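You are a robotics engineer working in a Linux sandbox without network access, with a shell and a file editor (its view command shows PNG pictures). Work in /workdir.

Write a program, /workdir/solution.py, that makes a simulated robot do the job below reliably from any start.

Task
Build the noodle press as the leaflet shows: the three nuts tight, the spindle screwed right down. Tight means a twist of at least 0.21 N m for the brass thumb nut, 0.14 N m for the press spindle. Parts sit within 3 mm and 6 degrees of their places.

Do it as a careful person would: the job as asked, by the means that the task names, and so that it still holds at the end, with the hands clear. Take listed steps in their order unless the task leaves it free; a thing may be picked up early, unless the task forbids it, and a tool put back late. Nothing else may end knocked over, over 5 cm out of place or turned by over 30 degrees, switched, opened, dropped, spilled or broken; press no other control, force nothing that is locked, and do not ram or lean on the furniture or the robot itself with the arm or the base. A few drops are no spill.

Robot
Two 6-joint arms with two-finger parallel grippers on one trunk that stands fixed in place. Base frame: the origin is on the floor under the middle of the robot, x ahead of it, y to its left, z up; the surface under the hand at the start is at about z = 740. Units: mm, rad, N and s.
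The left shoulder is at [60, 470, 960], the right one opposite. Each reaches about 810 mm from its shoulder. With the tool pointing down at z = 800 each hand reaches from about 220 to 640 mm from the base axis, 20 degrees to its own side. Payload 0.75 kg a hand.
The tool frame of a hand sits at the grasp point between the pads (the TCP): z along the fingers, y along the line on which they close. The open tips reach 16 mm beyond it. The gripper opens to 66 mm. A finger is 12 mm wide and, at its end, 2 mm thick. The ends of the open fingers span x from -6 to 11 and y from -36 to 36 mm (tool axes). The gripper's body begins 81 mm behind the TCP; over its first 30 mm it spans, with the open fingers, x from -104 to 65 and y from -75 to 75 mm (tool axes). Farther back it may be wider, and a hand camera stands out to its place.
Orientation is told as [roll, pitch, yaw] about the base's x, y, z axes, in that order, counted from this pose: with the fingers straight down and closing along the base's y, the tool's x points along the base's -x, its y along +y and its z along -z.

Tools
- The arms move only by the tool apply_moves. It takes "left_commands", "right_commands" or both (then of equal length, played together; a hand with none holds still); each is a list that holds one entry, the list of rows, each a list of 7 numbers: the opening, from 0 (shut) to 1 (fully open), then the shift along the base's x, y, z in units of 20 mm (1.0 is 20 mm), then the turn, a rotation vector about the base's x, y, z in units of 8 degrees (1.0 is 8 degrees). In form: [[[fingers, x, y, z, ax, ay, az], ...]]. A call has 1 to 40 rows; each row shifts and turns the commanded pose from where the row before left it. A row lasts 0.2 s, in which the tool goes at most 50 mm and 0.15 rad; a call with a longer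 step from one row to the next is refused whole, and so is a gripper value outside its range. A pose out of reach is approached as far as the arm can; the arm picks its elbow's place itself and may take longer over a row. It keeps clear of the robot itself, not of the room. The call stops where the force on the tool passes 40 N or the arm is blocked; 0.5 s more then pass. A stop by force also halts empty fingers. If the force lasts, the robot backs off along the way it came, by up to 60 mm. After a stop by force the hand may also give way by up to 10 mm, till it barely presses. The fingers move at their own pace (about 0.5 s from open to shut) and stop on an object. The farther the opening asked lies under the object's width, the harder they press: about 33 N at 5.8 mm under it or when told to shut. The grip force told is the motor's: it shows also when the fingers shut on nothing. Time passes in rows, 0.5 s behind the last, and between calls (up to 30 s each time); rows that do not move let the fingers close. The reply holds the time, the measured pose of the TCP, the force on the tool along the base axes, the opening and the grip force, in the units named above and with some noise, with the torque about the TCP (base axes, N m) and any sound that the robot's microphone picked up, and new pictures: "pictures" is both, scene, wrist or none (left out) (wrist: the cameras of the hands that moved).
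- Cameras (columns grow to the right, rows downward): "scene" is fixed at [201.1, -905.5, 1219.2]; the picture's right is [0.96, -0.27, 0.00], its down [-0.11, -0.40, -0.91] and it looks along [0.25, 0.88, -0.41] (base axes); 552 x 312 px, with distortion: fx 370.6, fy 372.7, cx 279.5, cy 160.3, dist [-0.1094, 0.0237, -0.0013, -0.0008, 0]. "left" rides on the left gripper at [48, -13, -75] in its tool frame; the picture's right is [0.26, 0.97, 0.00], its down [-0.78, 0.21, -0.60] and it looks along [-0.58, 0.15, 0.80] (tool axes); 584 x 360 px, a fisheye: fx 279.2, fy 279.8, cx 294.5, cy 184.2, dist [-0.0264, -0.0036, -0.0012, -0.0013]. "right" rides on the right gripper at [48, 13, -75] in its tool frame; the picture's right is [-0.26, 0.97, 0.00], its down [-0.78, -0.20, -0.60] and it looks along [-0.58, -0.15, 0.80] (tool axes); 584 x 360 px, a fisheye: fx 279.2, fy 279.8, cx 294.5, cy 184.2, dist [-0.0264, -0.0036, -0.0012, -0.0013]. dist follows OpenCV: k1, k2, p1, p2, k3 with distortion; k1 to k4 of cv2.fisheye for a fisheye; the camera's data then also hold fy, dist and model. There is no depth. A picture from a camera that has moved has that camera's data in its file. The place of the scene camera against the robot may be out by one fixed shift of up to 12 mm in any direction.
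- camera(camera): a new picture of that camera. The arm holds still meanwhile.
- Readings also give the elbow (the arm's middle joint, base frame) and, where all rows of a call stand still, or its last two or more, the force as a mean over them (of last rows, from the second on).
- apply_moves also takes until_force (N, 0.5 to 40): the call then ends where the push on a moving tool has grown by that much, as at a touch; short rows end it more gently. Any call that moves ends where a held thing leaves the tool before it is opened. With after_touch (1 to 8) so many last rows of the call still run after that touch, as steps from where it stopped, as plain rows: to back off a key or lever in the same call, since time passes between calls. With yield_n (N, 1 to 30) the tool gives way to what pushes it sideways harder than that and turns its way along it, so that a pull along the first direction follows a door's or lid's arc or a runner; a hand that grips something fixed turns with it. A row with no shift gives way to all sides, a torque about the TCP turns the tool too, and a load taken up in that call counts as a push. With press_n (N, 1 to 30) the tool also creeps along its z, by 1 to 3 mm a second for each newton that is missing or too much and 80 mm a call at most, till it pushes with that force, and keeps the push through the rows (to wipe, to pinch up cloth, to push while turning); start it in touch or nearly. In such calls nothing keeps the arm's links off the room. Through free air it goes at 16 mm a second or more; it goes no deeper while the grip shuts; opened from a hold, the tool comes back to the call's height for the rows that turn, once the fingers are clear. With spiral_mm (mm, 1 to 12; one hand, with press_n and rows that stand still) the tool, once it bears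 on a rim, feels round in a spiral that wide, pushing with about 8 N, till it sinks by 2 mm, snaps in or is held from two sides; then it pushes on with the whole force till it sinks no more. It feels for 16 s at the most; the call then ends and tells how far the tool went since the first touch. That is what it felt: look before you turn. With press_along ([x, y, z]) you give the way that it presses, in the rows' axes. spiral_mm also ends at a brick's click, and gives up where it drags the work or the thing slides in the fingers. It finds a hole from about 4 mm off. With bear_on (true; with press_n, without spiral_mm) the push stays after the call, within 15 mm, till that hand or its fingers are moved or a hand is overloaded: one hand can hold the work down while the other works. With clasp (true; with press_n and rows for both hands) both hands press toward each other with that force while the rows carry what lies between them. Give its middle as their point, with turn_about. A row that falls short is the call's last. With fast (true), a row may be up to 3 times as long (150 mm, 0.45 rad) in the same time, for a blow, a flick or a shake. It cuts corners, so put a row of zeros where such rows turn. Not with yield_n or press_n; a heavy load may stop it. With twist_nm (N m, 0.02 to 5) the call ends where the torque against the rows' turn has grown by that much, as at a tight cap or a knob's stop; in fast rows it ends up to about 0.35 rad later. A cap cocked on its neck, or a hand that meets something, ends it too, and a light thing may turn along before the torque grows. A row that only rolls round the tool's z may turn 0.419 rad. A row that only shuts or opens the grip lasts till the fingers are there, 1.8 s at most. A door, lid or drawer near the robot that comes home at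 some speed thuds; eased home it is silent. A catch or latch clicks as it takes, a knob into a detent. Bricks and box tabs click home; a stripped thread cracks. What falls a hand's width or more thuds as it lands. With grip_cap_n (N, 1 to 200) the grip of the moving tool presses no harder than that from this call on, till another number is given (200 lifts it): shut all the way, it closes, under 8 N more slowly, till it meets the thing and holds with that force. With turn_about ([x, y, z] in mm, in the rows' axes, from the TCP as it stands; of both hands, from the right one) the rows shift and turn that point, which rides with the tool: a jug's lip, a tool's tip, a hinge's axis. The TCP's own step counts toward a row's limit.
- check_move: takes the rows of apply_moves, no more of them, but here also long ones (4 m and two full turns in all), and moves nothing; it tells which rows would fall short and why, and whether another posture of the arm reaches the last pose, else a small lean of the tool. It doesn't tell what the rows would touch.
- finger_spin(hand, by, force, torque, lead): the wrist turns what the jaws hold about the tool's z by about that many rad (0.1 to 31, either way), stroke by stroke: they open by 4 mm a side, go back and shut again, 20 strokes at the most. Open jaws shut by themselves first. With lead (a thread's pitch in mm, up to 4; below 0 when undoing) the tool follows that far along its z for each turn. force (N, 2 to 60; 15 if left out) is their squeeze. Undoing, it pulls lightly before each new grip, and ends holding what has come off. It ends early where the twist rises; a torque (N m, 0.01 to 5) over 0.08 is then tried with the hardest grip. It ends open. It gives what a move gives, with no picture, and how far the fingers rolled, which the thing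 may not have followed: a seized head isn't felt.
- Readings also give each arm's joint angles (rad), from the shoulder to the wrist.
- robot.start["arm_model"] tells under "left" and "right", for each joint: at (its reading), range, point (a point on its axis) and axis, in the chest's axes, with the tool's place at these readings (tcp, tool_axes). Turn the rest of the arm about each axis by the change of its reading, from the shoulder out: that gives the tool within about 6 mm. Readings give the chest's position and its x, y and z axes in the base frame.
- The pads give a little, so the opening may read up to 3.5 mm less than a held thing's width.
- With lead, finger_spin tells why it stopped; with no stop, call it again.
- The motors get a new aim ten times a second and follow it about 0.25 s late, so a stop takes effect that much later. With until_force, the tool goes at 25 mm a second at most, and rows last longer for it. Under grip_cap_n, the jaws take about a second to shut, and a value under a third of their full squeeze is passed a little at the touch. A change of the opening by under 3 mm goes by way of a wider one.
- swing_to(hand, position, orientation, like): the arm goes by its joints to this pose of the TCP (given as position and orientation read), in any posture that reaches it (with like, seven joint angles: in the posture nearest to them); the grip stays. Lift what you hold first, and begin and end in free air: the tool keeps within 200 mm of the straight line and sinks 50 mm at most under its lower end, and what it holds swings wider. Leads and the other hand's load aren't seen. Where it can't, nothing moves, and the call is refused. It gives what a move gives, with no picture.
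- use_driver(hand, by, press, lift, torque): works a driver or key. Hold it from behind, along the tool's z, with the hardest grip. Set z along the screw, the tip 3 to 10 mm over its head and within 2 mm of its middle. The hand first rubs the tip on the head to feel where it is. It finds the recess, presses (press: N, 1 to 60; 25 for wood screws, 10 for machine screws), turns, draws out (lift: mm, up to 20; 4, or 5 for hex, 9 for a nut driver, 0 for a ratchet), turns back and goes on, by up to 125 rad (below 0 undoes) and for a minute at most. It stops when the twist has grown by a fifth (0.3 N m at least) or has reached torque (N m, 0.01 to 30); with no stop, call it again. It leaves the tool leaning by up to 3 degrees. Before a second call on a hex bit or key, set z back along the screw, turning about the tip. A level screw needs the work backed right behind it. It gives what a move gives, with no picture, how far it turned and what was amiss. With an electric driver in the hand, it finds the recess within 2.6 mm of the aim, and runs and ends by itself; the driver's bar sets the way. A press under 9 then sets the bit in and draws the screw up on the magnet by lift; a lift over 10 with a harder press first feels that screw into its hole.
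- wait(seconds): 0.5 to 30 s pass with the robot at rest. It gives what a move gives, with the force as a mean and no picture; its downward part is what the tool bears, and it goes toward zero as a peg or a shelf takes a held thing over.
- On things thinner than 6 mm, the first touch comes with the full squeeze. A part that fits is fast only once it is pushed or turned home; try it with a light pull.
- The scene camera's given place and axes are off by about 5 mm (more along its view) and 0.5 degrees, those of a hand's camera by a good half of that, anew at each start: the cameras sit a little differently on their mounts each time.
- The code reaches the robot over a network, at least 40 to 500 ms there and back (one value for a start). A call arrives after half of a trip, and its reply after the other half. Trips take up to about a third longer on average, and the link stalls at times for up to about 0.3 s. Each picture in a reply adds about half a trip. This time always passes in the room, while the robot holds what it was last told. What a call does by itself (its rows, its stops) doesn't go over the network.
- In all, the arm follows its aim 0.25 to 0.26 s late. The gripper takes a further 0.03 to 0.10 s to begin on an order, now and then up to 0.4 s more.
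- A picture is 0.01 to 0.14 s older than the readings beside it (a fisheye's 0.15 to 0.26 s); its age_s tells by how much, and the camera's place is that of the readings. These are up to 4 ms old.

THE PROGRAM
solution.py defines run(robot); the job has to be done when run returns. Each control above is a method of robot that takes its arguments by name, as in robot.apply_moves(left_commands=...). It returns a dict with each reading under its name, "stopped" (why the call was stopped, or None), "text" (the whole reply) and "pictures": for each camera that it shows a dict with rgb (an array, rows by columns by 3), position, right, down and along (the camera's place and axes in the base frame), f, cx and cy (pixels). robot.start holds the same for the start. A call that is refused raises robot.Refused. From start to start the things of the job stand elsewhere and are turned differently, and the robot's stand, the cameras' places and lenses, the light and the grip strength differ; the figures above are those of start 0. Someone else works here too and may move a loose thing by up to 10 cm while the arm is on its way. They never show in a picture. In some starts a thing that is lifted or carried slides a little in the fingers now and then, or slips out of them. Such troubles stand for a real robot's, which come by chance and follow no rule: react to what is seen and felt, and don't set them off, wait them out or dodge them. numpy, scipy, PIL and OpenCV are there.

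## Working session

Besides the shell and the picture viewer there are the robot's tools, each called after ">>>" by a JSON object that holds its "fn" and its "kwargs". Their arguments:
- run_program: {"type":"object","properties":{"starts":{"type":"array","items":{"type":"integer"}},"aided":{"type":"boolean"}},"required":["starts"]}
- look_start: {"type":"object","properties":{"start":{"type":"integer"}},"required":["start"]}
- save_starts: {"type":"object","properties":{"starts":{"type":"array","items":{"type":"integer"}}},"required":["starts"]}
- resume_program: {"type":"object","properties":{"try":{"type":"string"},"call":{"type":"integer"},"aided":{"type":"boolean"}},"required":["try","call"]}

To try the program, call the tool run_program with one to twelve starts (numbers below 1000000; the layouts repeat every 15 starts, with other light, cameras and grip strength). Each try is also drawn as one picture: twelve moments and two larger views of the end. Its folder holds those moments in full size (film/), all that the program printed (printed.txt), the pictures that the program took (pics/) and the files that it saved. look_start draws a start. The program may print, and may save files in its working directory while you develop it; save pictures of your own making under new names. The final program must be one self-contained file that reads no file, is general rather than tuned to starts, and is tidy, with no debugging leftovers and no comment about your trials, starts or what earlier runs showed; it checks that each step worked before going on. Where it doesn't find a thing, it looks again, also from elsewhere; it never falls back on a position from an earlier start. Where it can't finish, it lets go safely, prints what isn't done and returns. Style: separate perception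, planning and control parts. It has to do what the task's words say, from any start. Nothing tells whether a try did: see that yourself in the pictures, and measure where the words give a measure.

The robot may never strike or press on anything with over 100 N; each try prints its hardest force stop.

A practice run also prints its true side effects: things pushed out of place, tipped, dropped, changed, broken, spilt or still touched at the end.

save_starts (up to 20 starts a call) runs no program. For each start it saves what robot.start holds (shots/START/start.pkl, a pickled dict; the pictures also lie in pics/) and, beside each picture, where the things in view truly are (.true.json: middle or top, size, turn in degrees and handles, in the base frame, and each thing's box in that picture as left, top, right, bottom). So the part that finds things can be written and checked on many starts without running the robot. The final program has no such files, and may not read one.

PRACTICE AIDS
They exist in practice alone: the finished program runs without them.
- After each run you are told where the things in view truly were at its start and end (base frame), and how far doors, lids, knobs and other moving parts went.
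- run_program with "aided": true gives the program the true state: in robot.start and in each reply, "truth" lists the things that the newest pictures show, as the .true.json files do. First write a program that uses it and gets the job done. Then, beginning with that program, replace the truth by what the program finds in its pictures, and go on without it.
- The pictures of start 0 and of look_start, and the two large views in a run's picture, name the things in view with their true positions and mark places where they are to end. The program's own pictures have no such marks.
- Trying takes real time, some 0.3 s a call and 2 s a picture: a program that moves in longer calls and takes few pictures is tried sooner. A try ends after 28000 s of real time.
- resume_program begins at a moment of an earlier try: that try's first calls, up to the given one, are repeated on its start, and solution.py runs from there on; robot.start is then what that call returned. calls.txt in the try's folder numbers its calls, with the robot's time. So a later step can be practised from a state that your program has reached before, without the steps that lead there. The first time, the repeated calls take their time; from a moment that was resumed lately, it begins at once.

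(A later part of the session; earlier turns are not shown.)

```bash
cd /workdir; cat dev/instr.py dev/log.py dev/state.py; cat tools/tr.py tools/raw.py tools/ep.py tools/dev.py; ls -d 0* runs/* 2>/dev/null | tail -30
```

```text
# ---- development instrumentation
import base64 as _b64, zlib as _zlib
np.set_printoptions(suppress=True, linewidth=220, precision=1)
_R = [None]; _F = open("trace.txt", "w"); _cpu = [_time.process_time()]
_NAMES = {'iron press foot':FOOT,'catch dish':DISH,'long steel sleeve':LONG_SLEEVE,'short black sleeve':SHORT_SLEEVE,'red cup holder':HOLDER,'brass noodle cup':CUP,'piston':PISTON,'blue bridge':BRIDGE,'brass thumb nut':NUT,'press spindle':SPINDLE}
def _say(*a):
    r = _R[0]; print("%4d %6.1f" % (r.n, r.t), *a, file=_F, flush=True)
def _v(x, d=1): return "(" + ",".join("%.*f" % (d, t) for t in x) + ")"
def _tw(t): return _v(t[3:]) + _v(np.degrees(t[:3]))
def _true(thing):
    best = None
    for t in _R[0].truth or []:
        if _NAMES.get(t["name"]) is thing.kind:
            c = np.array(t["centre"], float)
            if thing.kind in (HOLDER, BRIDGE): c = c - rot_z(np.radians(t["yaw"])) @ [0, 17.6, 0]
            d = thing.middle - c
            if best is None or length(d) < length(best[0]): best = d, t
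    return "" if best is None else " err%s t%s" % (_v(best[0]), best[1]["tilt"])
def _wrap(cls, name, before=None, after=None):
    f = getattr(cls, name)
    def g(*a, **k):
        if before: before(*a, **k)
        r = f(*a, **k)
        if after: after(r, *a, **k)
        return r
    setattr(cls, name, g)
_lean = lambda T: round(np.degrees(np.arccos(min(1, -T[2, 2]))))
def _th(t): return "%s %s t%.1f" % (t.kind.name, _v(t.middle), np.degrees(tilt_of(t.T))) + _true(t)
_wrap(Scene, "track", after=lambda r, s, views, thing, *a, **k: _say("    track %.2f" % r, _th(thing)))
_wrap(Scene, "track_held", after=lambda r, s, view, part, in_hand, *a: _say("    held %.2f" % r, _th(part), "slid", _tw(twist_between(in_hand, inverse(view.tool) @ part.T))))
_wrap(Scene, "track_seated", after=lambda r, s, view, part, seat, *a: _say("    seated %.2f" % r, _th(part), "gap", _tw(twist_between(seat, part.T))))
_wrap(Scene, "track_screw", after=lambda r, s, view, part, lowest: _say("    screw %.2f" % r, _th(part), "gap", _tw(twist_between(lowest, part.T))))
_wrap(Scene, "sighting_over", after=lambda r, s, views, kind, seat, *a: _say("    hint %.2f" % r[0], _th(r[1]), "gap", _tw(twist_between(seat, r[1].T))))
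_wrap(Job, "tighten", before=lambda s, arm, *a: _TW.clear(), after=lambda r, s, arm, *a: _say("   tighten %.2f" % r, " ".join(_TW), "miss", _tw(arm.miss)))
_TW = []
_wrap(Arm, "read", after=lambda r, s, reply: _TW.append("%.2f:%.2f:%.1f" % (SIDE[s.hand] * s.q[5], s.twist, s.width)))
_wrap(Job, "pull", after=lambda r, s, arm, tool, shift: _say("   pulled", _v(r), "of", _v(shift)))
_wrap(Job, "sight_seat", after=lambda r, s, arm, *a: _say("   seat gap", _tw(r), "miss", _tw(arm.miss), "w%.1f" % arm.width))
_wrap(Job, "carry_out", before=lambda s, c: _say("CARRY", c.hand, _th(c.part), "lean %d>%d" % (_lean(c.take.T @ c.grip.tool), _lean(c.put.T @ c.grip.tool)), "w%.0f" % c.grip.width, "to", _v(c.put.T[:3, 3], 0), "DOWN" * (c.step is SET_DOWN), "drop", c.put.drop))
_wrap(Job, "draw_foot", before=lambda s, d: _say("DRAG", d.hand, d.rod, _v(d.shift), _v(d.track[-1])))
_wrap(Job, "screw", before=lambda s, p: _say("SCREW", _th(p)))
_wrap(Job, "recover", before=lambda s: _say("RECOVER", s.focus), after=lambda r, s: [_say("   known", _th(t)) for t in s.scene.foot.group + s.scene.loose])
_wrap(Job, "enter", before=lambda s, *a: _say("  enter"), after=lambda r, s, *a: _say("  entered"))
_wrap(Arm, "close_on", after=lambda r, s, w: _say("   close", r, "w%.1f" % s.width, "miss", _tw(s.miss)))
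_wrap(Arm, "rows_wiggle", before=lambda s, *a: _say("   wiggle, miss", _tw(s.miss)))
_wrap(Job, "withdraw", before=lambda s, arm, *a: _say("   let go, miss", _tw(arm.miss), "w%.1f" % arm.width))
_wrap(Setback, "__init__", before=lambda s, *a: _say("!! SETBACK", *a))
_play = play
def play(rows, **options):
    r = _play(rows, **options)
    if options: _say("   stroke", [("%.2f" % a.roll, "%.2f" % a.twist, "w%.1f" % a.width, _tw(a.miss)) for a in rows], options)
    if r: _say("   stopped:", r, ["%.2f" % a.twist for a in rows], options)
    return r
def _snapshot(job):
    D = dumpstate(job.scene, {h: a.calibration for h, a in job.arms.items()})
    for h in D["C"]:
        p = D["C"][h]["picture"]; D["C"][h]["picture"] = {**p, "rgb": cv2.imencode(".jpg", np.asarray(p["rgb"]))[1]}
    D["arms"] = {h: {k: v for k, v in vars(a).items() if k not in ("robot", "calibration", "load")} for h, a in job.arms.items()}
    D["job"] = {k: v for k, v in vars(job).items() if k not in ("arms", "scene", "planner", "tight", "recover")}
    D["tight"] = [job.scene.foot.riders.index(p) for p in job.tight if p in job.scene.foot.riders]
    _pickle.dump(D, open("state_%04d.pk" % _R[0].n, "wb"))
    _say("state, cpu %.0f" % (_time.process_time() - _cpu[0]))
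_wrap(Job, "next_step", before=_snapshot)
def run(robot):
    r = _R[0] = _Logged(robot)
    try:
        if _RESUME:
            D = _pickle.loads(_zlib.decompress(_b64.b64decode(_RESUME)))
            scene, C = loadstate(D)
            r.start = {**robot.start, "pictures": {h: C[h].picture for h in HANDS}}
            if "left_position" not in r.start: r.start.update(D["last"])
            job = Job(r); job.scene = scene; r.n = D["n"]
            for h, a in job.arms.items(): vars(a).update(D["arms"][h]); a.calibration = C[h]; a.sent = a.goal, a.command
            vars(job).update(D["job"]); job.planner = Planner(scene, C); job.tight = [scene.foot.riders[i] for i in D["tight"]]
            recover = job.recover
            def first(): job.recover = recover
            job.recover = first
        else:
            job = Job(r)
        _HOOK(job)
        job.run()
    except Exception:
        _tb.print_exc(); _say(_tb.format_exc()); print(_tb.format_exc()[-900:])
    import resource; _say("END cpu %.0f" % _time.process_time(), "rss", resource.getrusage(0).ru_maxrss // 1024)
def _HOOK(job): pass


import pickle as _pickle, time as _time, traceback as _tb
class _Logged:
    """Development wrapper: records all calls, pictures as PNG."""
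    def __init__(s, robot):
        s.r = robot; s.start = robot.start; s.Refused = robot.Refused; s.f = open("log.pk", "wb"); s.n = 0; s.t = 0; s.truth = None
        s.put("start", {}, robot.start)
    def put(s, name, k, r):
        r = dict(r)
        if r.get("pictures"):
            r["pictures"] = {h: {**p, "rgb": cv2.imencode(".png", np.asarray(p["rgb"]))[1]} for h, p in r["pictures"].items()}
            s.truth = r.get("truth")
        s.t = r.get("time_s", s.t)
        _pickle.dump((name, k, r), s.f); s.f.flush()
    def __getattr__(s, name):
        def call(**k):
            r = getattr(s.r, name)(**k); s.n += 1; s.put(name, k, r); return r
        return call


_ALL={k.name:k for k in [FOOT,BOARD,PEGS,STAND,LEAFLET,*PARTS]}
def dumpstate(S,C):
    d=lambda L:[(t.kind.name,t.T) for t in L]
    return dict(C={h:dict(vars(C[h])) for h in C},foot=d(S.foot.group),boards=d(S.boards),fixtures=d(S.fixtures),loose=d(S.loose),low=S.low,high=S.high)
def loadstate(D):
    u=lambda L:[Thing(_ALL[n],T) for n,T in L]
    S=Scene.__new__(Scene); S.foot,*r=u(D['foot']); S.foot.riders=r; S.boards=u(D['boards']); S.fixtures=u(D['fixtures']); S.loose=u(D['loose']); S.low,S.high=D['low'],D['high']
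    C={h:Calibration.__new__(Calibration) for h in HANDS}
    for h in C:
        vars(C[h]).update(D['C'][h]); p=C[h].picture
        if np.ndim(p['rgb'])<3: C[h].picture={**p,'rgb':cv2.imdecode(p['rgb'],1)}
    return S,C
"""tr.py RUN [N | a-b]: compact trace: steps and the N lines before each setback, or the calls a..b"""
import sys,re
L=[l.rstrip() for l in open('/workdir/runs/%s/trace.txt'%sys.argv[1])]
def sh(l):
    for a,b in (('long steel sleeve','long'),('short black sleeve','short'),('red cup holder','holder'),('brass thumb nut','nut'),('press foot','foot'),('catch dish','dish'),('brass cup','cup'),('blue bridge','bridge'),('press spindle','spindle'),('; the commanded pose is now the measured one',''),('-0.0','0'),('.0,',','),('.0)',')')): l=l.replace(a,b)
    return re.sub(r' +',' ',re.sub(r'^ *(\d+) +(\d+)\.\d',r'\1 \2s',l))[:170]
a=sys.argv[2] if len(sys.argv)>2 else '4'
if '-' in a:
    lo,hi=map(int,a.split('-'))
    for l in L:
        if re.match(r' *\d+ ',l) and lo<=int(l.split()[0])<=hi and ('known' not in l or len(sys.argv)>3): print(sh(l))
else:
    n=int(a); keep=set()
    L=[l for l in L if 'known' not in l and 'state' not in l]
    for i,l in enumerate(L):
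        if re.search('DRAG|SCREW|END|Traceback|Error',l): keep.add(i)
        if 'SETBACK' in l:
            keep|=set(range(i-n*('not found:' not in l),i+1))
            c=[j for j in range(i) if re.search('CARRY|SCREW|DRAG',L[j])]
            if c: keep.add(c[-1])
    for i in sorted(keep): print(sh(L[i]))
exec(open('/workdir/tools/dev.py').read())
R=Run(sys.argv[1]); 
for rng in sys.argv[2:]:
  lo,hi=map(int,rng.split('-')); S,C=R.state(lo)
  for n in range(lo,hi+1):
    name,k,r=R.L[n-R.first]
    if name=='camera':
        print(n,'cam'); continue
    for h in HANDS:
        if h+'_commands' in k:
            rows=np.array(k[h+'_commands'][0]); q=joint_reading(r,h); T=C[h].tool(q)
            print(n,h[0],len(rows),'cmd',(rows[:,1:4].sum(0)*20).round(1),(rows[:,4:].sum(0)*8).round(1),'at',T[:3,3].round(1),'q',q.round(3),'F',r[h+'_contact_force'],'T',r[h+'_wrist_torque'],'w',r[h+'_gripper_width'],'STOP'*bool(r['stopped']))
  print()
"""ep.py RUNPREFIX NAME: one line for each carry of a part whose name contains NAME"""
import sys,re,glob
for d in sorted(glob.glob('/workdir/runs/%s*'%sys.argv[1])):
    L=[l.rstrip() for l in open(d+'/trace.txt')]
    idx=[i for i,l in enumerate(L) if re.search('CARRY|SCREW|DRAG|RECOVER|END',l)]
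    for a,b in zip(idx,idx[1:]):
        if 'CARRY' in L[a] and sys.argv[2] in L[a]:
            E=L[a:b]; s=[l for l in E if 'SETBACK' in l]
            m=re.search(r'^ *(\d+) .*CARRY (\w).* t([\d.]+) ?(err.*)?lean (\S+) w(\d+) to \S+ (DOWN)? ?drop (\d+)',L[a])
            w=re.search(r'close \w+ w([\d.]+)',' '.join(E))
            print(d[-2:],m[1]+'-'+L[b].split()[0],m[2],'t'+m[3],m[5],'w'+m[6],m[7] or '','held',w and w[1],'looks',sum('seat gap' in l for l in E),'wig',sum('wiggle' in l for l in E),'ent' if any('entered' in l for l in E) else '',re.sub(r'.*SETBACK (the )?','',s[0])[:60] if s else 'OK')
import glob,pickle,sys,time,os
_src=''.join(open(f).read() for f in sorted(glob.glob('/workdir/src/*.py')))
open('/tmp/all.py','w').write(_src)
exec(compile(_src,'/tmp/all.py','exec'))
exec(open('/workdir/tools/mont.py').read().split('if __name__')[0])
np.set_printoptions(suppress=True,linewidth=200,precision=2)
KINDS={'iron press foot':FOOT,'catch dish':DISH,'long steel sleeve':LONG_SLEEVE,'short black sleeve':SHORT_SLEEVE,'red cup holder':HOLDER,'brass noodle cup':CUP,'piston':PISTON,'blue bridge':BRIDGE,'brass thumb nut':NUT,'press spindle':SPINDLE}
def readlog(run):
    if os.path.exists(run+'/log.pkl'):
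        return [('start',{},e[1]) if len(e)==2 else e for e in pickle.load(open(run+'/log.pkl','rb'))]
    f=open(run+'/log.pk','rb'); L=[]
    while True:
        try: L.append(pickle.load(f))
        except Exception: return L
def picture(p):
    return p if np.ndim(p['rgb'])==3 else {**p,'rgb':cv2.imdecode(p['rgb'],1)}
def loadviews(run,limit=999,first=False):
    L=readlog(run); C={h:Calibration(h,L[0][2]) for h in HANDS}; V=[]; last={}
    for i,(n,k,r) in enumerate(L):
        if 'left_position' in r or 'right_position' in r: last={**last,**r}
        if i==0 and not first: continue
        for h,p in (r.get('pictures') or {}).items():
            if h in HANDS and len(V)<limit:
                v=View(picture(p),C[h],joint_reading(last,h),last[h+'_gripper_width']); v.truth=r.get('truth'); v.call=i; V.append(v)
    return V,C
def truths(V):
    T=[]
    for v in V:
        for t in v.truth or []:
            if not any(u['name']==t['name'] and length(np.subtract(u['centre'],t['centre']))<6 for u in T): T.append(t)
    return T
def truemid(t):
    c=np.array(t['centre'],float)
    if KINDS.get(t['name']) in (HOLDER,BRIDGE): c=c-rot_z(np.radians(t['yaw']))@[0,17.6,0]
    return c
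def truething(t):
    k=KINDS[t['name']]; p=truemid(t); p[2]=t['foot_top_z'][0]
    return Thing(k,pose(rot_z(np.radians(t['yaw'])),p))
def overlay(v,things,sc=1,blockers=None,mask=True,spacing=5):
    im=cv2.resize(v.rgb[...,::-1],None,fx=sc,fy=sc,interpolation=cv2.INTER_CUBIC).copy()
    if mask:
        cs,_=cv2.findContours(cv2.resize(v.clear,None,fx=sc,fy=sc),cv2.RETR_LIST,cv2.CHAIN_APPROX_NONE); cv2.drawContours(im,cs,-1,(255,0,255),1)
    bl=[p for t in things for p in t.group if p.kind is not BOARD] if blockers is None else blockers
    for o in things:
        for q in (v.project(v.edges(o,bl,spacing)[0])+.5)*sc-.5: cv2.circle(im,(int(q[0]*8),int(q[1]*8)),6,(0,255,0),-1,cv2.LINE_AA,3)
    return im
SURV=sorted(glob.glob('/workdir/runs/01[34]_start*'))
def ground(run):
    V,C=loadviews(run,16)
    for h in HANDS: calibrate_mount([v for v in V if v.calibration.hand==h])
    for v in V: v.place()
    foot,boards=find_ground(V); return V,C,foot,boards
def cached(run):
    f='/tmp/g_%s.pk'%os.path.basename(run)
    if not os.path.exists(f):
        V,C,foot,boards=ground(run); l=find_leaflet(V,boards)
        pickle.dump(({h:vars(C[h]) for h in C},[v.twist for v in V],[t.T for t in [foot,l,*boards]]),open(f,'wb'))
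    c,tw,Ts=pickle.load(open(f,'rb')); V,C=loadviews(run,16)
    for h in C: vars(C[h]).update(c[h])
    for v,t in zip(V,tw): v.twist=t; v.place()
    foot,l,*boards=[Thing(k,T) for k,T in zip([FOOT,LEAFLET,BOARD,BOARD],Ts)]
    balance(V,boards); return V,C,foot,boards,l
exec(open('/workdir/dev/state.py').read())

class Run:
    """A dev run: views by call number, with the run's own calibration."""
    def __init__(s,name):
        s.dir='/workdir/runs/'+name; s.L=readlog(s.dir); s.first=int(open(s.dir+'/trace.txt').readline().split()[0])
        s.states=sorted(int(f[-7:-3]) for f in glob.glob(s.dir+'/state_*.pk'))
    def state(s,n):
        return loadstate(pickle.load(open(s.dir+'/state_%04d.pk'%max([m for m in s.states if m<=n] or s.states[:1]),'rb')))
    def reading(s,n):
        last={}
        for _,_,r in s.L[max(0,n-s.first-4):n-s.first+1]: last.update(r)
        return last
    def cams(s,lo=0,hi=99999): return [i+s.first for i,e in enumerate(s.L) if e[0]=='camera' and lo<=i+s.first<=hi]
    def view(s,n,C=None):
        C=C or s.state(n)[1]; r=s.L[n-s.first][2]; (h,p),=r['pictures'].items(); last=s.reading(n)
        v=View(picture(p),C[h],joint_reading(last,h),last[h+'_gripper_width']); v.truth=r.get('truth'); v.call=n; return v
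def crop(v,point,half=70,sc=4,things=(),spacing=3):
    im=overlay(v,list(things),sc,mask=False,spacing=spacing); c=(v.project(np.array(point,float))*sc).astype(int); h=half*sc
    im=cv2.copyMakeBorder(im,h,h,h,h,cv2.BORDER_CONSTANT); c=np.clip(c,0,[584*sc,360*sc])
    im=im[c[1]:c[1]+2*h,c[0]:c[0]+2*h].copy(); cv2.putText(im,str(getattr(v,'call','')),(4,16),0,.55,(0,255,255),1); return im
def sheet(ims,cols,name):
    ims=list(ims); ims+= [0*ims[0]]*(-len(ims)%cols)
    cv2.imwrite('/workdir/view/%s.png'%name,np.vstack([np.hstack(ims[i:i+cols]) for i in range(0,len(ims),cols)]))
def near_truth(v,kind,p):
    c=[t for t in v.truth if KINDS.get(t['name']) is kind]
    return min(c,key=lambda t:length(truemid(t)-p)) if c else None
runs/013_start34
runs/013_start35
runs/013_start36
runs/013_start37
runs/013_start38
runs/013_start39
runs/013_start40
runs/013_start41
runs/014_start42
runs/014_start43
runs/014_start44
runs/015_start47
runs/015_start51
runs/015_start54
runs/015_start55
runs/016_start51
runs/017_start51
runs/018_start51
runs/019_start60
runs/019_start61
runs/019_start62
runs/019_start63
runs/019_start64
runs/019_start65
runs/019_start67
runs/019_start68
runs/019_start69
runs/019_start70
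runs/019_start73
runs/019_start74
```

```bash
cd /workdir; cat src/32_ground.py src/34_parts.py
```

```text
# ======================================================================================
# Perception: the foot and the boards, which also calibrate the arms
# ======================================================================================

WORK_LOW, WORK_HIGH = np.array([170.0, -700.0]), np.array([760.0, 580.0])
DISC = Kind("foot's disc", FOOT.solids[:1], "iron", grain=30)
WOOD_HUE = (0.37, 0.03)


class Plan:
    """A grid over the table, on which the views can be laid over each other."""

    def __init__(self, cell, low=WORK_LOW, high=WORK_HIGH):
        axes = [np.arange(a, b, cell) for a, b in zip(low, high)]
        self.cell, self.xy = cell, grid(*axes).reshape(len(axes[0]), len(axes[1]), 2)

    def at(self, z):
        return np.dstack([self.xy, np.full(self.xy.shape[:2], z)])

    def mosaic(self, views, images, z):
        """The mean of one image for each view at height z; near views count more."""
        points, total, weights = self.at(z), 0.0, 0.0
        for view, image in zip(views, images):
            pixels = view.project(points)
            weight = view.shows(pixels) * np.minimum(1, 350 / length(points - view.eye)) ** 3
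            total, weights = total + sampled(image, pixels) * weight, weights + weight
        return (total / (weights + 0.3)).astype(np.float32)

    def peak(self, values):
        return self.xy.reshape(-1, 2)[np.argmax(values)]


def hues(colours, view):
    """How warm, how greenish and how light each of a view's colours is."""
    red, green, blue = np.moveaxis(colours / view.white + 0.03, -1, 0)
    return np.stack([np.log(red / blue), np.log(green / np.sqrt(red * blue)), np.maximum(red, np.maximum(green, blue))], -1)


def on_boards(boards, points, margin=0.0):
    """Which of the points lie over a board that is widened by the margin."""
    local = [carried(inverse(board.T), points)[..., :2] for board in boards]
    return np.any([(abs(p) < BOARD_HALF + margin).all(-1) for p in local], 0)


def balance(views, boards=()):
    """Notes in each view the hue that bare table has there; without boards, one rough hue for all the views."""
    points, found = Plan(10, (250, -640), (640, 520)).at(TABLE_Z + 5).reshape(-1, 3), []
    for view in views:
        pixels = view.project(points)
        values = hues(sampled(view.smooth, pixels), view)
        if boards:
            values[on_boards(boards, points), :2] -= WOOD_HUE
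        found.append(values[view.shows(pixels) & (values[:, 2] > 0.65), :2])
    overall = np.percentile(np.vstack(found + [[(0.3, 0.06)]]), 50 if boards else 30, axis=0)
    for view, values in zip(views, found):
        view.table_hue = np.median(values, 0) if boards and len(values) > 40 else overall


def likeness(colours, view, material):
    """How much each of a view's colours looks like a material, from 0 to 1."""
    warm, greenish, light = np.moveaxis(hues(colours, view) - [*view.table_hue, 0], -1, 0)
    tests = {
        "iron": lambda: ramp(light, 0.78, 0.48),
        "dark": lambda: ramp(light, 0.62, 0.38),
        "wood": lambda: ramp(warm, 0.08, 0.35) * ramp(light, 0.4, 0.55),
        "red": lambda: ramp(greenish, -0.09, -0.24),
        "blue": lambda: ramp(warm, -0.35, -0.6),
        "brass": lambda: ramp(greenish, 0.09, 0.22),
        "paper": lambda: ramp(warm, -0.04, -0.14) * ramp(light, 0.38, 0.62),
        "mirror": lambda: np.ones_like(light),
    }
    return tests[material]().astype(np.float32)


def outline_gaps(maps):
    """A measure for `adjust` that seeks the step into a region, which carries from far off."""

    def gaps(view, thing, pixels, normals, sigma):
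        outwards = np.sign(((pixels - view.project(thing.middle)) * normals).sum(1))
        width = int(4 + sigma / 2)
        offsets = span(2.5 * sigma + width, 1.0)
        values = np.cumsum(profiles(maps[view, thing.kind], pixels, normals * outwards[:, None], offsets), 1)
        shown = np.cumsum(~view.shows(pixels[:, None] + (normals * outwards[:, None])[:, None] * offsets[:, None]), 1)
        step = (2 * values[:, width:-width] - values[:, :-2 * width] - values[:, 2 * width:]) / width
        step *= shown[:, 2 * width:] == shown[:, :-2 * width]
        best = (step * np.exp(-0.5 * (offsets[width:-width] / (1.5 * sigma)) ** 2)).argmax(1)
        return (offsets[width:-width][best] + 0.5) * outwards, ramp(step[np.arange(len(best)), best], 0.15, 0.5) * 0.3

    return gaps


def find_ground(views):
    """Finds the foot and the two boards, and calibrates the arms on them."""
    calibrations = list({view.calibration: None for view in views})
    for calibration in calibrations:
        balance([view for view in views if view.calibration is calibration])
    maps = {(view, kind): likeness(view.smooth, view, kind.colour) for view in views for kind in (DISC, BOARD)}
    plan = Plan(5)
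    dark, wood = (plan.mosaic(views, [maps[view, kind] for view in views], BOARD_Z) for kind in (DISC, BOARD))
    radius = length(grid(span(140, 5), span(140, 5))).reshape(57, 57)
    template = (radius < 80) / (radius < 80).sum() - (radius > 110) * (radius < 140) / ((radius > 110) * (radius < 140)).sum()
    centre = plan.peak(cv2.filter2D(dark, -1, template) * (plan.xy[..., 0] > 280) * (abs(plan.xy[..., 1]) < 400))
    loose = np.array([1e-4, 1e-4, 0.15, 40, 40, 0.05])
    disc = Thing(DISC, pose(p=(*centre, TABLE_Z)), loose)
    cover = cv2.boxFilter(wood, -1, tuple((BOARD_HALF[::-1] * 2 / plan.cell).astype(int).tolist()), borderType=cv2.BORDER_CONSTANT)
    boards = [Thing(BOARD, pose(p=(*plan.peak(cover * (side * (plan.xy[..., 1] - centre[1]) > 150)), TABLE_Z)), loose) for side in (1, -1)]
    adjust(views, [disc, *boards], (20, 20, 16, 12, 10, 8, 6, 5, 4, 3, 2), calibrations=calibrations, gaps=outline_gaps(maps))
    poses = [disc.T @ pose(rot_z(a)) for a in np.radians(np.arange(0, 120, 2.0))]
    foot = Thing(FOOT, disc.T)
    move_to_best(views, foot, poses, grid(span(1.5, 1.5), span(1.5, 1.5), [0]), spacing=14)
    foot.expect(loose)
    adjust(views, [foot, *boards], (3, 2, 1.5, 1.2, 1, 1), calibrations=calibrations)
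    balance(views, boards)
    return foot, boards


def find_table_edge(views):
    """The x at which the table begins."""
    plan = Plan(3, (110, -500), (340, 450))
    light = np.median(plan.mosaic(views, [ramp(hues(view.smooth, view)[..., 2], 0.4, 0.7) for view in views], TABLE_Z), 1)
    return plan.xy[np.max(np.flatnonzero(light < 0.5 * light[-10:].mean()), initial=0), 0, 0]


def find_leaflet(views, boards):
    """Finds the leaflet, which leans back behind the gap between the boards."""
    maps = {(view, LEAFLET): likeness(view.smooth, view, LEAFLET.colour) for view in views}
    between = np.mean([board.middle for board in boards], 0)
    plan = Plan(5, (between[0] + 120, between[1] - 300), (between[0] + 420, between[1] + 300))
    paper = plan.mosaic(views, [maps[view, LEAFLET] for view in views], BOARD_Z)
    step = np.outer(np.sign(span(30, 5)), np.ones(81))
    base = plan.peak(cv2.filter2D(paper, -1, step, borderType=cv2.BORDER_REPLICATE) * (abs(plan.xy[..., 1] - between[1]) < 100))
    fits = {}
    for start in [base, *(between[:2] + [ahead, 0] for ahead in (200, 240, 280))]:
        leaflet = Thing(LEAFLET, pose(p=(*start, TABLE_Z)), [1e-4, 1e-4, 0.15, 30, 30, 0.05])
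        adjust(views, [leaflet], (16, 12, 10, 8, 6, 4, 3, 2), cameras=False, gaps=outline_gaps(maps))
        fits[leaflet] = adjust(views, [leaflet], (3, 2, 1.5), cameras=False)[leaflet][0]
        if fits[leaflet] > 0.5:
            break
    return max(fits, key=fits.get)


# ======================================================================================
# Perception: finding the loose parts
# ======================================================================================

FREE = np.array([0.15, 0.15, 0.15, 5.0, 5.0, 4.0])
ASKEW = np.array([0.04, 0.04, 0.04, 2.0, 2.0, 1.0])
CLEARLY_SEEN = 0.36


class Relief:
    """The views' edges laid over each other at each height, in which a shape is sought at all places at once."""

    RISE, MARGIN = 10 / 3, 45

    def __init__(self, views, plan, boards):
        self.views, self.plan, self.layers = views, plan, {}
        self.board_rims = on_boards(boards, plan.at(0), 5) & ~on_boards(boards, plan.at(0), -4)

    def layer(self, level):
        if level not in self.layers:
            points, total, weights = self.plan.at(TABLE_Z + level * self.RISE), 0.0, 0.0
            for view in self.views:
                pixels = view.project(points)
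                along_x, along_y = np.gradient(pixels @ [1, 1j])
                weight = view.shows(pixels) * np.minimum(1, 300 / length(points - view.eye)) ** 4
                total = total + sampled(view.grain, pixels) @ [1, -1j] * np.exp(2j * np.angle(along_x + 1j * along_y)) * weight
                weights = weights + weight
            field = np.pad(total / (weights + 0.1) * np.where(self.board_rims & (level < 5), 0.3, 1), self.MARGIN)
            self.layers[level] = field.real.astype(np.float32), field.imag.astype(np.float32)
        return self.layers[level]

    def match(self, kind, T):
        """For each place, how well the edges agree with the outline from above of a kind posed about the origin."""
        above = carried(inverse(T), Z * 1e5)
        points, tangents = kind.edges(above, (2.5 + kind.reach / 9) / length(above))
        seen = ~kind.hides(points, above)
        points, turns = carried(T, points[seen]), -(unit(tangents[seen] @ T[:2, :3].T) @ [1, 1j]) ** 2
        cells = np.round((points - Z * TABLE_Z) / [self.plan.cell, self.plan.cell, self.RISE]).astype(int) + [self.MARGIN, self.MARGIN, 0]
        rows, columns = self.plan.xy.shape[:2]
        total = np.zeros((rows, columns), np.float32)
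        for (i, j, level), turn in zip(cells, turns):
            for field, weight in zip(self.layer(level), (turn.real, turn.imag)):
                cv2.scaleAdd(field[i:i + rows, j:j + columns], weight, total, total)
        return total / (len(points) + 2)


def resting(kind, R):
    """The pose of a turned kind with its middle over the origin and its lowest point at height 0."""
    return pose(R, np.r_[-(R @ kind.middle)[:2], -(kind.hull @ R[2]).min() - 0.1])


def attitudes(kind, tilt):
    """The ways in which a kind can face at a tilt given in degrees."""
    step, sine = 9.0 / kind.reach, abs(math.sin(math.radians(tilt)))
    period = np.pi if kind.either_way and tilt == 90 else TURN
    yaws = np.linspace(0, period, int(period * min(1, 1.5 * sine) / step) + 1, endpoint=False)
    spins = np.arange(0, TURN / kind.spokes, step) if kind.spokes and sine < 0.9 else [0.0]
    return [resting(kind, rot_z(yaw) @ rot_y(math.radians(tilt)) @ rot_z(spin)) for yaw in yaws for spin in spins]


def likely_poses(relief, kind, tilts, boards, known):
    """The poses at which a kind matches best, apart from each other and from the known things."""
    plan = relief.plan
    poses = [shifted(T, Z * ground) for tilt in tilts for T in attitudes(kind, tilt) for ground in (TABLE_Z, BOARD_Z)[:1 + (tilt in kind.rests)]]
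    raised = on_boards(boards, plan.at(0), 8)
    for foot in (thing for thing in known if thing.kind is FOOT):
        raised |= length(plan.xy - foot.T[:2, 3]) < FOOT_RADIUS
    barred = {False: on_boards(boards, plan.at(0), -kind.reach - 5), True: ~raised}
    best, which = np.zeros(plan.xy.shape[:2]), np.zeros(plan.xy.shape[:2], int)
    for index, T in enumerate(poses):
        score = relief.match(kind, T) * ~barred[carried(T, kind.hull)[:, 2].min() > TABLE_Z + 5]
        which[score > best] = index
        best = np.maximum(best, score)
    for thing in known:
        for piece in thing.kind.pieces if thing.kind in (*PARTS, LEAFLET) and thing.kind is not DISH else ():
            cells = (carried(thing.T, piece)[:, :2] - plan.xy[0, 0]) / plan.cell
            cv2.fillConvexPoly(best, cv2.convexHull(cells[:, ::-1].round().astype(np.int32)), 0)
    for _ in range(2 * kind.count + 3):
        spot = plan.peak(best)
        if best.max() > 0.1:
            yield shifted(poses[which.flat[best.argmax()]], (*spot, 0))
        best[length(plan.xy - spot) < 14] = 0


def closest_views(views, point, count):
    showing = [view for view in views if view.shows(view.project(point))]
    return sorted(showing, key=lambda view: length(point - view.eye))[:count]


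def colour_share(views, thing, blockers):
    """How much of what should show of the thing has its colour."""
    points, values = thing.skin[::3], [np.zeros(5)]
    for view in views:
        pixels = view.project(points[view.unhidden(points, {thing, *blockers})])
        values.append(likeness(sampled(view.smooth, pixels), view, thing.kind.colour))
    return float(np.concatenate(values).mean())


def seat(thing, boards):
    """Puts a thing that stands level exactly on its ground; else leaves it as it was seen."""
    kind, axis = thing.kind, thing.T[:3, 2]
    if kind.either_way and axis[2] < 0:
        thing.T = thing.T @ pose(rot_y(np.pi), 2 * kind.middle)
    bottom = thing.T[2, 3]
    ground = min((TABLE_Z, BOARD_Z), key=lambda z: abs(z - bottom))
    backed = on_boards(boards, thing.middle, 4 if ground == BOARD_Z else -4) == (ground == BOARD_Z)
    if backed and abs(bottom - ground) < 4 and tilt_of(thing.T) < 0.02 + 2.0 / kind.reach:
        middle, R = thing.middle, swing(thing.T[:3, 2], Z) @ thing.T[:3, :3]
        thing.T = pose(R, (*middle[:2], ground))
        thing.expect(FLAT)
    else:
        thing.expect(ASKEW)


def evidence(views, thing, blockers):
    """How surely the views show the thing where it is thought to be, from 0 to 1."""
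    edges = sweep(views, thing, np.zeros((1, 3)), blockers)[0]
    return edges * ramp(colour_share(views, thing, blockers), 0.0, 0.3)


def sighting(views, kind, T, boards, known):
    """A thing fitted from a rough pose, and the evidence for it."""
    thing = Thing(kind, T, FREE)
    near = closest_views(views, thing.middle, 7)
    adjust(near, [thing], (3, 2.5, 2, 1.5, 1.2, 1), known, cameras=False)
    seat(thing, boards)
    adjust(near, [thing], (1.5, 1), known, cameras=False)
    sunk = ground_under(boards, thing.skin) - thing.skin[:, 2]
    return evidence(near, thing, known) * ramp(sunk.max(), 12, 4), thing


def ground_under(boards, points):
    return np.where(on_boards(boards, points, -3), BOARD_Z, TABLE_Z)


def overlap(a, b):
    """Whether two things would lie in each other."""
    if length(a.middle - b.middle) > a.kind.reach + b.kind.reach or b.kind.colour == "wood":
        return False
    return any((cKDTree(p.skin).query(q.skin, distance_upper_bound=3.0)[0] < 3.0).mean() > 0.15 for p, q in ((a, b), (b, a)))


def find_parts(views, wanted, plan, boards, known, hints=()):
    """Finds as many as it can of the wanted kinds, first as they usually rest, then at any tilt.

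    Hints are sightings on the press, which count for more and may touch what is known.
    """
    relief, found, wanted = Relief(views, plan, boards), [], list(wanted)
    candidates, hinted = [(score + 0.08, thing) for score, thing in hints], [thing for _, thing in hints]
    for askew, least in ((False, 0.6), (True, CLEARLY_SEEN)):
        for kind in dict.fromkeys(wanted):
            odd = (9, 18) if kind.spokes else range(15, 90 if kind.either_way else 180, 15)
            for tilts in [odd] if askew else [[tilt] for tilt in kind.rests]:
                poses = likely_poses(relief, kind, tilts, boards, known + found)
                candidates += [sighting(views, kind, T, boards, known + found) for T in poses]
        for score, thing in sorted(candidates, key=lambda candidate: -candidate[0]):
            others = found if thing in hinted else known + found
            if score > least and thing.kind in wanted and not any(overlap(thing, other) for other in others):
                wanted.remove(thing.kind)
                found.append(thing)
    return found
```

```bash
cd /workdir; for n in nut long short; do echo == $n; python tools/ep.py 019 $n; done | cut -c1-150
```

```text
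== nut
60 836-863 l t0 0>0 w28  held 28.0 looks 6 wig 2 ent OK
60 863-920 l t0 0>0 w28  held 27.5 looks 20 wig 10  brass thumb nut does not go into its place
60 936-993 l t0 12>12 w28  held 27.4 looks 20 wig 10  brass thumb nut does not go into its place
60 1008-1024 l t0 12>12 w28  held 27.4 looks 3 wig 1 ent OK
60 1024-1088 l t0 24>24 w28  held 27.5 looks 20 wig 10  brass thumb nut does not go into its place
60 1103-1144 l t0 24>23 w28  held 27.6 looks 10 wig 4 ent OK
68 522-566 l t0 0>0 w28  held 27.4 looks 11 wig 5 ent OK
68 566-630 l t0 24>24 w28  held 28.1 looks 20 wig 10  brass thumb nut does not go into its place
68 646-664 l t0 24>24 w28  held 27.4 looks 3 wig 1 ent OK
68 664-666 l t0 36>36 w28  held None looks 0 wig 0  brass thumb nut is not where it was
68 676-678 l t0 36>36 w28  held None looks 0 wig 0  brass thumb nut is not where it was
68 688-717 l t0 48>48 w28  held 27.4 looks 6 wig 2 ent OK
70 876-946 l t0 0>0 w28  held 27.3 looks 20 wig 10 ent OK
70 946-968 l t0 12>12 w28  held 27.5 looks 4 wig 2 ent OK
70 968-1023 l t0 24>24 w28  held 27.5 looks 16 wig 8 ent press foot is not where it was
73 488-521 l t0 12>12 w28  held 27.6 looks 7 wig 3 ent OK
73 521-552 l t0 24>23 w28  held 27.6 looks 7 wig 3 ent OK
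73 552-573 l t0 36>35 w28  held 28.0 looks 4 wig 2 ent brass thumb nut does not sit in its place
74 627-692 l t0 12>12 w28  held 27.6 looks 20 wig 10  brass thumb nut does not go into its place
74 707-769 l t0 24>24 w28  held 27.3 looks 20 wig 10  brass thumb nut does not go into its place
74 785-813 l t0 24>24 w28  held 28.1 looks 6 wig 2 ent OK
74 813-820 l t0 24>24 w28  held 27.8 looks 0 wig 0  left arm was stopped in row 10 (left hand): the held thing l
74 830-850 l t0 12>12 w28  held 27.8 looks 3 wig 0 ent OK
74 850-866 r t0 24>23 w28  held 27.8 looks 2 wig 0 ent OK
== long
60 242-264 l t0 0>0 w18  held 17.5 looks 2 wig 0 ent OK
60 264-283 l t0 12>12 w18  held 17.4 looks 2 wig 0 ent not found: long steel sleeve
60 577-594 l t90 30>60 w18 DOWN held 17.6 looks 0 wig 0  OK
60 594-632 r t180 36>36 w18  held 17.2 looks 8 wig 3 ent OK
61 110-139 l t0 12>12 w18  held 17.7 looks 6 wig 2 ent OK
61 139-160 l t0 12>12 w18  held 17.2 looks 2 wig 0 ent OK
61 160-184 l t0 36>36 w18  held 17.7 looks 2 wig 0 ent OK
62 58-81 l t0 12>12 w18  held 17.5 looks 2 wig 0 ent OK
62 81-103 l t0 24>23 w18  held 17.0 looks 2 wig 0 ent OK
62 103-124 l t0 36>36 w18  held 16.9 looks 2 wig 0 ent OK
63 80-102 l t0 0>1 w18  held 17.3 looks 3 wig 0 ent OK
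63 102-123 l t0 0>0 w18  held 17.0 looks 2 wig 0 ent OK
63 123-145 l t0 24>24 w18  held 17.6 looks 2 wig 0 ent OK
64 92-118 l t0 12>13 w18  held 17.2 looks 3 wig 0 ent OK
64 118-139 l t0 12>12 w18  held 17.7 looks 2 wig 0 ent OK
64 139-165 l t90 54>36 w18  held 17.7 looks 3 wig 2 ent OK
65 42-55 r t0 0>0 w18 DOWN held 16.9 looks 0 wig 0  OK
65 84-105 r t0 0>1 w18  held 17.5 looks 2 wig 0 ent OK
65 105-133 r t0 48>48 w18  held 17.5 looks 2 wig 0 ent OK
65 133-206 l t90 42>48 w18  held 17.7 looks 19 wig 9 ent long steel sleeve does not sit in its place
65 217-240 r t180 24>24 w18  held 16.9 looks 2 wig 0 ent OK
67 83-103 l t0 12>12 w18  held 17.4 looks 2 wig 0 ent OK
67 103-127 r t0 24>24 w18  held 17.1 looks 2 wig 0 ent OK
67 127-137 l t0 36>36 w18  held 17.4 looks 0 wig 0  press foot is not where it was
67 154-198 l t0 48>48 w18  held 16.8 looks 13 wig 6  a pose lies out of reach
68 60-85 l t0 12>12 w18  held 17.3 looks 3 wig 0 ent OK
68 85-110 r t0 24>24 w18  held 16.9 looks 2 wig 0 ent OK
68 110-134 l t0 24>24 w18  held 17.3 looks 3 wig 2 ent OK
69 93-115 l t0 12>12 w18  held 17.3 looks 2 wig 0 ent OK
69 115-136 l t0 24>24 w18  held 17.0 looks 2 wig 0 ent OK
69 136-150 l t0 0>0 w18 DOWN held 17.3 looks 0 wig 0  OK
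69 150-170 r t0 12>12 w18  held 17.3 looks 2 wig 0 ent OK
70 91-110 l t0 12>12 w18  held 16.9 looks 2 wig 0 ent OK
70 110-131 l t0 12>12 w18  held 16.9 looks 2 wig 0 ent OK
70 131-144 l t0 0>0 w18 DOWN held 16.9 looks 0 wig 0  OK
70 144-169 r t0 24>24 w18  held 16.9 looks 2 wig 0 ent OK
73 54-70 r t0 0>0 w18 DOWN held 17.6 looks 0 wig 0  OK
73 181-202 r t0 12>12 w18  held 17.2 looks 2 wig 0 ent OK
73 202-225 l t0 24>24 w18  held 17.6 looks 2 wig 0 ent OK
73 225-271 l t0 24>24 w18  held 17.2 looks 11 wig 4 ent OK
74 40-54 r t0 0>0 w18 DOWN held 17.2 looks 0 wig 0  OK
74 84-102 r t0 12>12 w18  held 17.2 looks 2 wig 0 ent OK
74 102-139 l t0 24>24 w18  held 17.7 looks 7 wig 2 ent OK
74 139-164 r t0 36>36 w18  held 17.4 looks 3 wig 0 ent OK
== short
60 755-771 l t0 0>0 w18  held 17.2 looks 2 wig 0 ent OK
60 771-799 l t0 0>0 w18  held 17.0 looks 6 wig 2 ent OK
60 799-816 l t0 24>24 w18  held 16.9 looks 2 wig 0 ent OK
61 27-40 l t0 0>0 w18 DOWN held 17.4 looks 0 wig 0  OK
61 40-54 l t0 0>0 w18 DOWN held 17.6 looks 0 wig 0  OK
62 247-268 l t0 12>12 w18  held 17.3 looks 2 wig 0 ent OK
62 268-288 l t0 24>23 w18  held 17.3 looks 2 wig 0 ent OK
62 288-320 l t0 36>36 w18  held 17.4 looks 6 wig 2 ent OK
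63 212-230 l t0 0>0 w18  held 16.9 looks 2 wig 0 ent OK
63 230-251 l t0 0>0 w18  held 17.2 looks 2 wig 0 ent OK
63 251-283 l t0 36>36 w18  held 16.6 looks 8 wig 4  press foot is not where it was
63 299-365 l t0 24>24 w18  held 16.9 looks 18 wig 8 ent OK
65 27-42 r t0 0>0 w18 DOWN held 17.3 looks 0 wig 0  OK
65 455-472 r t0 0>0 w18  held 17.3 looks 2 wig 0 ent OK
65 472-543 l t0 48>48 w18  held 16.9 looks 19 wig 9 ent OK
65 543-611 l t0 48>48 w18  held 17.5 looks 20 wig 10  short black sleeve does not go into its place
65 626-653 l t0 48>48 w18  held 16.7 looks 2 wig 4 ent press foot is not where it was
67 27-42 l t90 1>0 w18 DOWN held 17.4 looks 0 wig 0  OK
68 244-265 l t0 12>12 w18  held 17.3 looks 2 wig 0 ent OK
68 265-290 l t90 42>48 w18  held 17.6 looks 3 wig 1 ent OK
68 290-307 l t52 23>15 w18 DOWN held 17.3 looks 0 wig 0  OK
68 307-325 l t90 34>60 w18 DOWN held 16.9 looks 0 wig 0  OK
68 325-349 r t0 12>11 w18  held 17.3 looks 2 wig 0 ent OK
70 27-41 l t0 0>0 w18 DOWN held 16.9 looks 0 wig 0  OK
70 637-659 l t0 0>0 w18  held 17.4 looks 2 wig 0 ent OK
70 659-681 l t0 12>12 w18  held 17.2 looks 2 wig 0 ent OK
70 681-705 l t0 24>24 w18  held 16.7 looks 3 wig 0 ent OK
73 27-41 r t0 0>0 w18 DOWN held 17.2 looks 0 wig 0  OK
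73 389-407 r t0 0>0 w18  held 17.6 looks 2 wig 0 ent OK
73 407-430 l t0 12>12 w18  held 17.6 looks 2 wig 0 ent OK
73 430-439 l t0 48>48 w18  held 17.2 looks 0 wig 0  left arm was stopped in row 11 (left hand): the held thing l
73 450-470 l t0 48>48 w18  held 17.2 looks 2 wig 0 ent OK
74 27-40 r t0 0>0 w18 DOWN held 16.9 looks 0 wig 0  OK
74 302-319 r t0 0>0 w18  held 17.2 looks 2 wig 0 ent OK
74 319-385 l t0 24>24 w18  held 17.2 looks 20 wig 10  short black sleeve does not go into its place
74 402-439 l t0 24>24 w18  held 17.4 looks 6 wig 5 ent short black sleeve does not sit in its place
74 450-460 l t0 48>48 w18  held 17.4 looks 0 wig 0  left arm was stopped in row 11 (left hand): the held thing l
74 470-501 l t0 48>48 w18  held 17.4 looks 6 wig 2 ent OK
```

```bash
cd /workdir; for n in dish holder "brass cup" piston bridge spindle; do echo == $n; python tools/ep.py 019 "$n"; done | cut -c1-150
```

```text
== dish
60 120-165 r t0 27>27 w3  held 2.6 looks 11 wig 0  catch dish does not go into its place
60 209-242 r t0 25>25 w3  held 2.8 looks 7 wig 0 ent OK
61 86-110 r t0 27>27 w3  held 3.0 looks 3 wig 0 ent OK
62 40-58 r t0 25>25 w3  held 2.8 looks 3 wig 0 ent OK
63 55-80 r t0 25>25 w3  held 2.9 looks 5 wig 0 ent OK
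64 69-92 r t17 15>27 w3  held 2.9 looks 4 wig 0 ent OK
65 68-84 r t0 27>27 w3  held 2.5 looks 3 wig 0 ent OK
67 57-83 r t0 27>27 w3  held 2.3 looks 5 wig 0 ent OK
68 41-60 r t0 27>27 w3  held 2.9 looks 3 wig 0 ent OK
69 54-82 r t0 27>27 w3  held 2.4 looks 5 wig 0 ent OK
70 70-91 r t0 25>25 w3  held 2.9 looks 3 wig 0 ent OK
73 85-137 r t15 31>43 w3  held 4.0 looks 13 wig 0  catch dish does not go into its place
73 153-181 r t0 27>27 w3  held 3.2 looks 5 wig 0 ent OK
74 68-84 r t0 27>27 w3  held 2.9 looks 3 wig 0 ent OK
== holder
60 644-698 l t0.0 12>12 w10  held 10.6 looks 16 wig 7 ent OK
61 184-256 l t7 7>12 w10  held 11.1 looks 24 wig 10  red cup holder does not go into its place
61 273-294 l t0 0>0 w10  held 10.9 looks 4 wig 2  left arm was stopped in row 7 (left hand): the held thing le
61 305-314 r t13 5>12 w10  held 10.9 looks 0 wig 0  right arm was stopped in row 11 (right hand): the held thing
61 325-335 r t13 13>0 w10  held 10.7 looks 0 wig 0  right arm was stopped in row 9 (right hand): the held thing 
61 345-352 r t13 5>12 w10  held 10.8 looks 0 wig 0  right arm was stopped in row 11 (right hand): the held thing
61 363-373 r t13 13>24 w10  held 11.1 looks 0 wig 0  right arm was stopped in row 11 (right hand): the held thing
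62 124-146 l t0 12>12 w10  held 10.6 looks 5 wig 2  red cup holder has swung too far in the fingers
62 163-200 l t0 24>24 w10  held 10.8 looks 8 wig 4 ent OK
63 145-166 l t0 12>12 w10  held 10.8 looks 4 wig 2 ent OK
64 165-173 l t0 12>12 w10  held 10.9 looks 0 wig 0  left arm was stopped in row 13 (left hand): the held thing l
64 183-225 l t0 0>0 w10  held 10.9 looks 12 wig 6  a pose lies out of reach
65 240-257 l t0.0 12>12 w10 DOWN held 11.0 looks 0 wig 0  OK
65 257-284 l t0 36>36 w17  held 17.7 looks 6 wig 2  left arm was stopped in row 6 (left hand): the held thing le
65 295-303 r t13 5>12 w10  held 11.6 looks 0 wig 0  right arm was stopped in row 19 (right hand): the held thing
65 313-377 r t10 10>0 w10  held 10.4 looks 21 wig 10  red cup holder does not go into its place
65 392-412 r t0 12>12 w10  held 10.6 looks 2 wig 0 ent OK
68 134-157 l t0 12>11 w10  held 10.4 looks 2 wig 1 ent OK
69 170-214 l t0 24>24 w10  held 10.9 looks 11 wig 6  left arm was stopped in row 22 (left hand): the held thing l
69 252-254 r t15 11>12 w10  held None looks 0 wig 0  red cup holder is not where it was
69 264-274 r t15 15>0 w10  held 10.2 looks 0 wig 0  right arm was stopped in row 11 (right hand): the held thing
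69 312-322 r t15 7>12 w10  held 10.9 looks 0 wig 0  right arm was stopped in row 11 (right hand): the held thing
69 332-339 r t15 15>24 w10  held 11.6 looks 0 wig 0  right arm was stopped in row 11 (right hand): the held thing
69 349-356 r t15 7>12 w10  held 10.5 looks 0 wig 0  right arm was stopped in row 10 (right hand): the held thing
69 367-375 r t15 14>0 w10  held 10.9 looks 0 wig 0  right arm was stopped in row 11 (right hand): the held thing
69 385-393 r t14 14>12 w10  held 10.9 looks 0 wig 0  right arm was stopped in row 10 (right hand): the held thing
69 431-440 r t14 13>24 w10  held 11.2 looks 0 wig 0  right arm was stopped in row 12 (right hand): the held thing
69 450-464 l t14 18>12 w10  held 11.6 looks 0 wig 0  left arm was stopped in row 8 (left hand): the held thing le
70 169-229 l t0 12>12 w10  held 10.8 looks 20 wig 10  red cup holder does not go into its place
70 245-310 l t0 0>0 w10  held 10.6 looks 20 wig 10  red cup holder does not go into its place
70 326-354 l t0 12>12 w10  held 10.6 looks 7 wig 4  left arm was stopped in row 11 (left hand): the held thing l
70 365-427 r t13 15>12 w10  held 11.0 looks 20 wig 10  red cup holder does not go into its place
70 444-508 r t0 0>0 w10  held 10.8 looks 20 wig 10  red cup holder does not go into its place
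70 524-558 r t0 12>12 w10  held 10.8 looks 7 wig 3 ent OK
73 271-281 l t0 24>24 w10  held 10.8 looks 0 wig 0  left arm was stopped in row 9 (left hand): the held thing le
73 292-300 l t0 24>24 w10  held 10.8 looks 0 wig 0  left arm was stopped in row 12 (left hand): the held thing l
73 311-328 l t0 24>24 w10  held 11.2 looks 2 wig 1  left arm was stopped in row 27 (left hand): the held thing l
74 164-188 l t0 24>25 w10  held 11.2 looks 4 wig 1  left arm was stopped in row 18 (left hand): the held thing l
74 199-231 r t11 8>12 w10  held 10.9 looks 11 wig 4  red cup holder has swung too far in the fingers
74 246-264 r t0 0>0 w17  held 17.7 looks 2 wig 0 ent OK
== brass cup
60 698-719 r t21 10>12 w55  held 55.8 looks 3 wig 0 ent OK
62 200-223 r t0 12>12 w55  held 55.9 looks 3 wig 0 ent OK
63 166-188 r t0 12>12 w55  held 55.6 looks 3 wig 0 ent OK
65 412-432 r t0 0>0 w55  held 55.9 looks 3 wig 0 ent OK
68 157-164 r t0 0>0 w55  held 55.8 looks 0 wig 0  right arm was stopped in row 10 (right hand): the held thing
68 174-195 r t0 12>12 w55  held 55.4 looks 3 wig 0 ent OK
70 558-580 r t0 0>0 w55  held 55.4 looks 3 wig 0 ent OK
73 350-371 r t0 12>12 w55  held 56.0 looks 3 wig 0 ent OK
74 264-282 r t0 0>0 w55  held 55.9 looks 3 wig 0 ent OK
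== piston
60 719-755 l t15 2>12 w16  held 14.9 looks 7 wig 2 ent OK
62 223-247 l t0 24>24 w16  held 14.8 looks 4 wig 1 ent OK
63 188-212 l t0 12>12 w16  held 14.8 looks 4 wig 0 ent OK
64 27-41 l t0 0>0 w16 DOWN held 14.8 looks 0 wig 0  OK
65 432-455 r t0 0>0 w16  held 14.8 looks 4 wig 0 ent OK
68 195-202 l t14 11>24 w16  held 14.8 looks 0 wig 0  left arm was stopped in row 11 (left hand): the held thing l
68 212-244 l t0 24>24 w16  held 14.8 looks 7 wig 2 ent OK
69 27-40 r t0 0>0 w16 DOWN held 15.0 looks 0 wig 0  OK
70 580-583 l t0 12>12 w16  held None looks 0 wig 0  piston is not where it was
70 593-637 l t0 12>12 w16  held 14.7 looks 12 wig 4 ent OK
73 41-54 r t0 0>0 w16 DOWN held 15.2 looks 0 wig 0  OK
73 371-389 r t0 0>0 w16  held 15.2 looks 3 wig 0 ent OK
74 282-302 r t0 12>12 w16  held 15.1 looks 3 wig 0 ent OK
== bridge
60 816-836 r t0 12>12 w30  held 30.2 looks 2 wig 1 ent OK
62 320-383 r t0 12>12 w30  held 30.2 looks 20 wig 10  blue bridge does not go into its place
62 398-460 r t0 24>24 w30  held 30.2 looks 20 wig 10  blue bridge does not go into its place
62 475-539 r t0 0>0 w30  held 30.2 looks 20 wig 10  blue bridge does not go into its place
63 365-432 r t0 24>24 w30  held 30.2 looks 20 wig 10  blue bridge does not go into its place
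63 447-467 r t0 12>12 w30  held 30.2 looks 5 wig 2  a pose lies out of reach
65 664-727 r t0 12>12 w30  held 30.2 looks 21 wig 10  blue bridge does not go into its place
65 742-802 r t0 23>24 w30  held 30.0 looks 17 wig 8  right arm was stopped in row 7 (right hand): the held thing 
65 873-883 r t12 9>0 w30  held 30.2 looks 0 wig 0  right arm was stopped in row 10 (right hand): the held thing
68 349-412 r t0 12>12 w30  held 30.2 looks 20 wig 10  blue bridge does not go into its place
68 427-491 r t0 24>24 w30  held 30.2 looks 20 wig 10  blue bridge does not go into its place
68 506-522 r t0 0>0 w30  held 30.2 looks 2 wig 0 ent OK
70 705-770 r t0 12>12 w30  held 30.1 looks 20 wig 10  blue bridge does not go into its place
70 785-845 r t0 24>24 w30  held 30.1 looks 20 wig 10  blue bridge does not go into its place
70 860-876 r t0 1>0 w30  held 30.1 looks 2 wig 0 ent OK
73 470-488 r t9 5>12 w30  held 30.4 looks 2 wig 0 ent OK
74 501-562 r t0 12>12 w30  held 30.2 looks 21 wig 10  blue bridge does not go into its place
74 577-599 r t0 24>24 w30  held 30.4 looks 5 wig 2  right arm was stopped in row 4 (right hand): the held thing 
74 609-617 r t12 11>12 w30  held 30.2 looks 0 wig 0  right arm was stopped in row 9 (right hand): the held thing 
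== spindle
60 1302-1320 r t0 12>13 w22  held 20.9 looks 2 wig 0 ent OK
70 1228-1245 r t0 0>0 w22  held 20.9 looks 2 wig 0 ent OK
73 755-773 r t0 0>0 w22  held 21.2 looks 2 wig 0 ent OK
74 1072-1089 r t0 0>0 w22  held 21.1 looks 2 wig 0 ent OK
```

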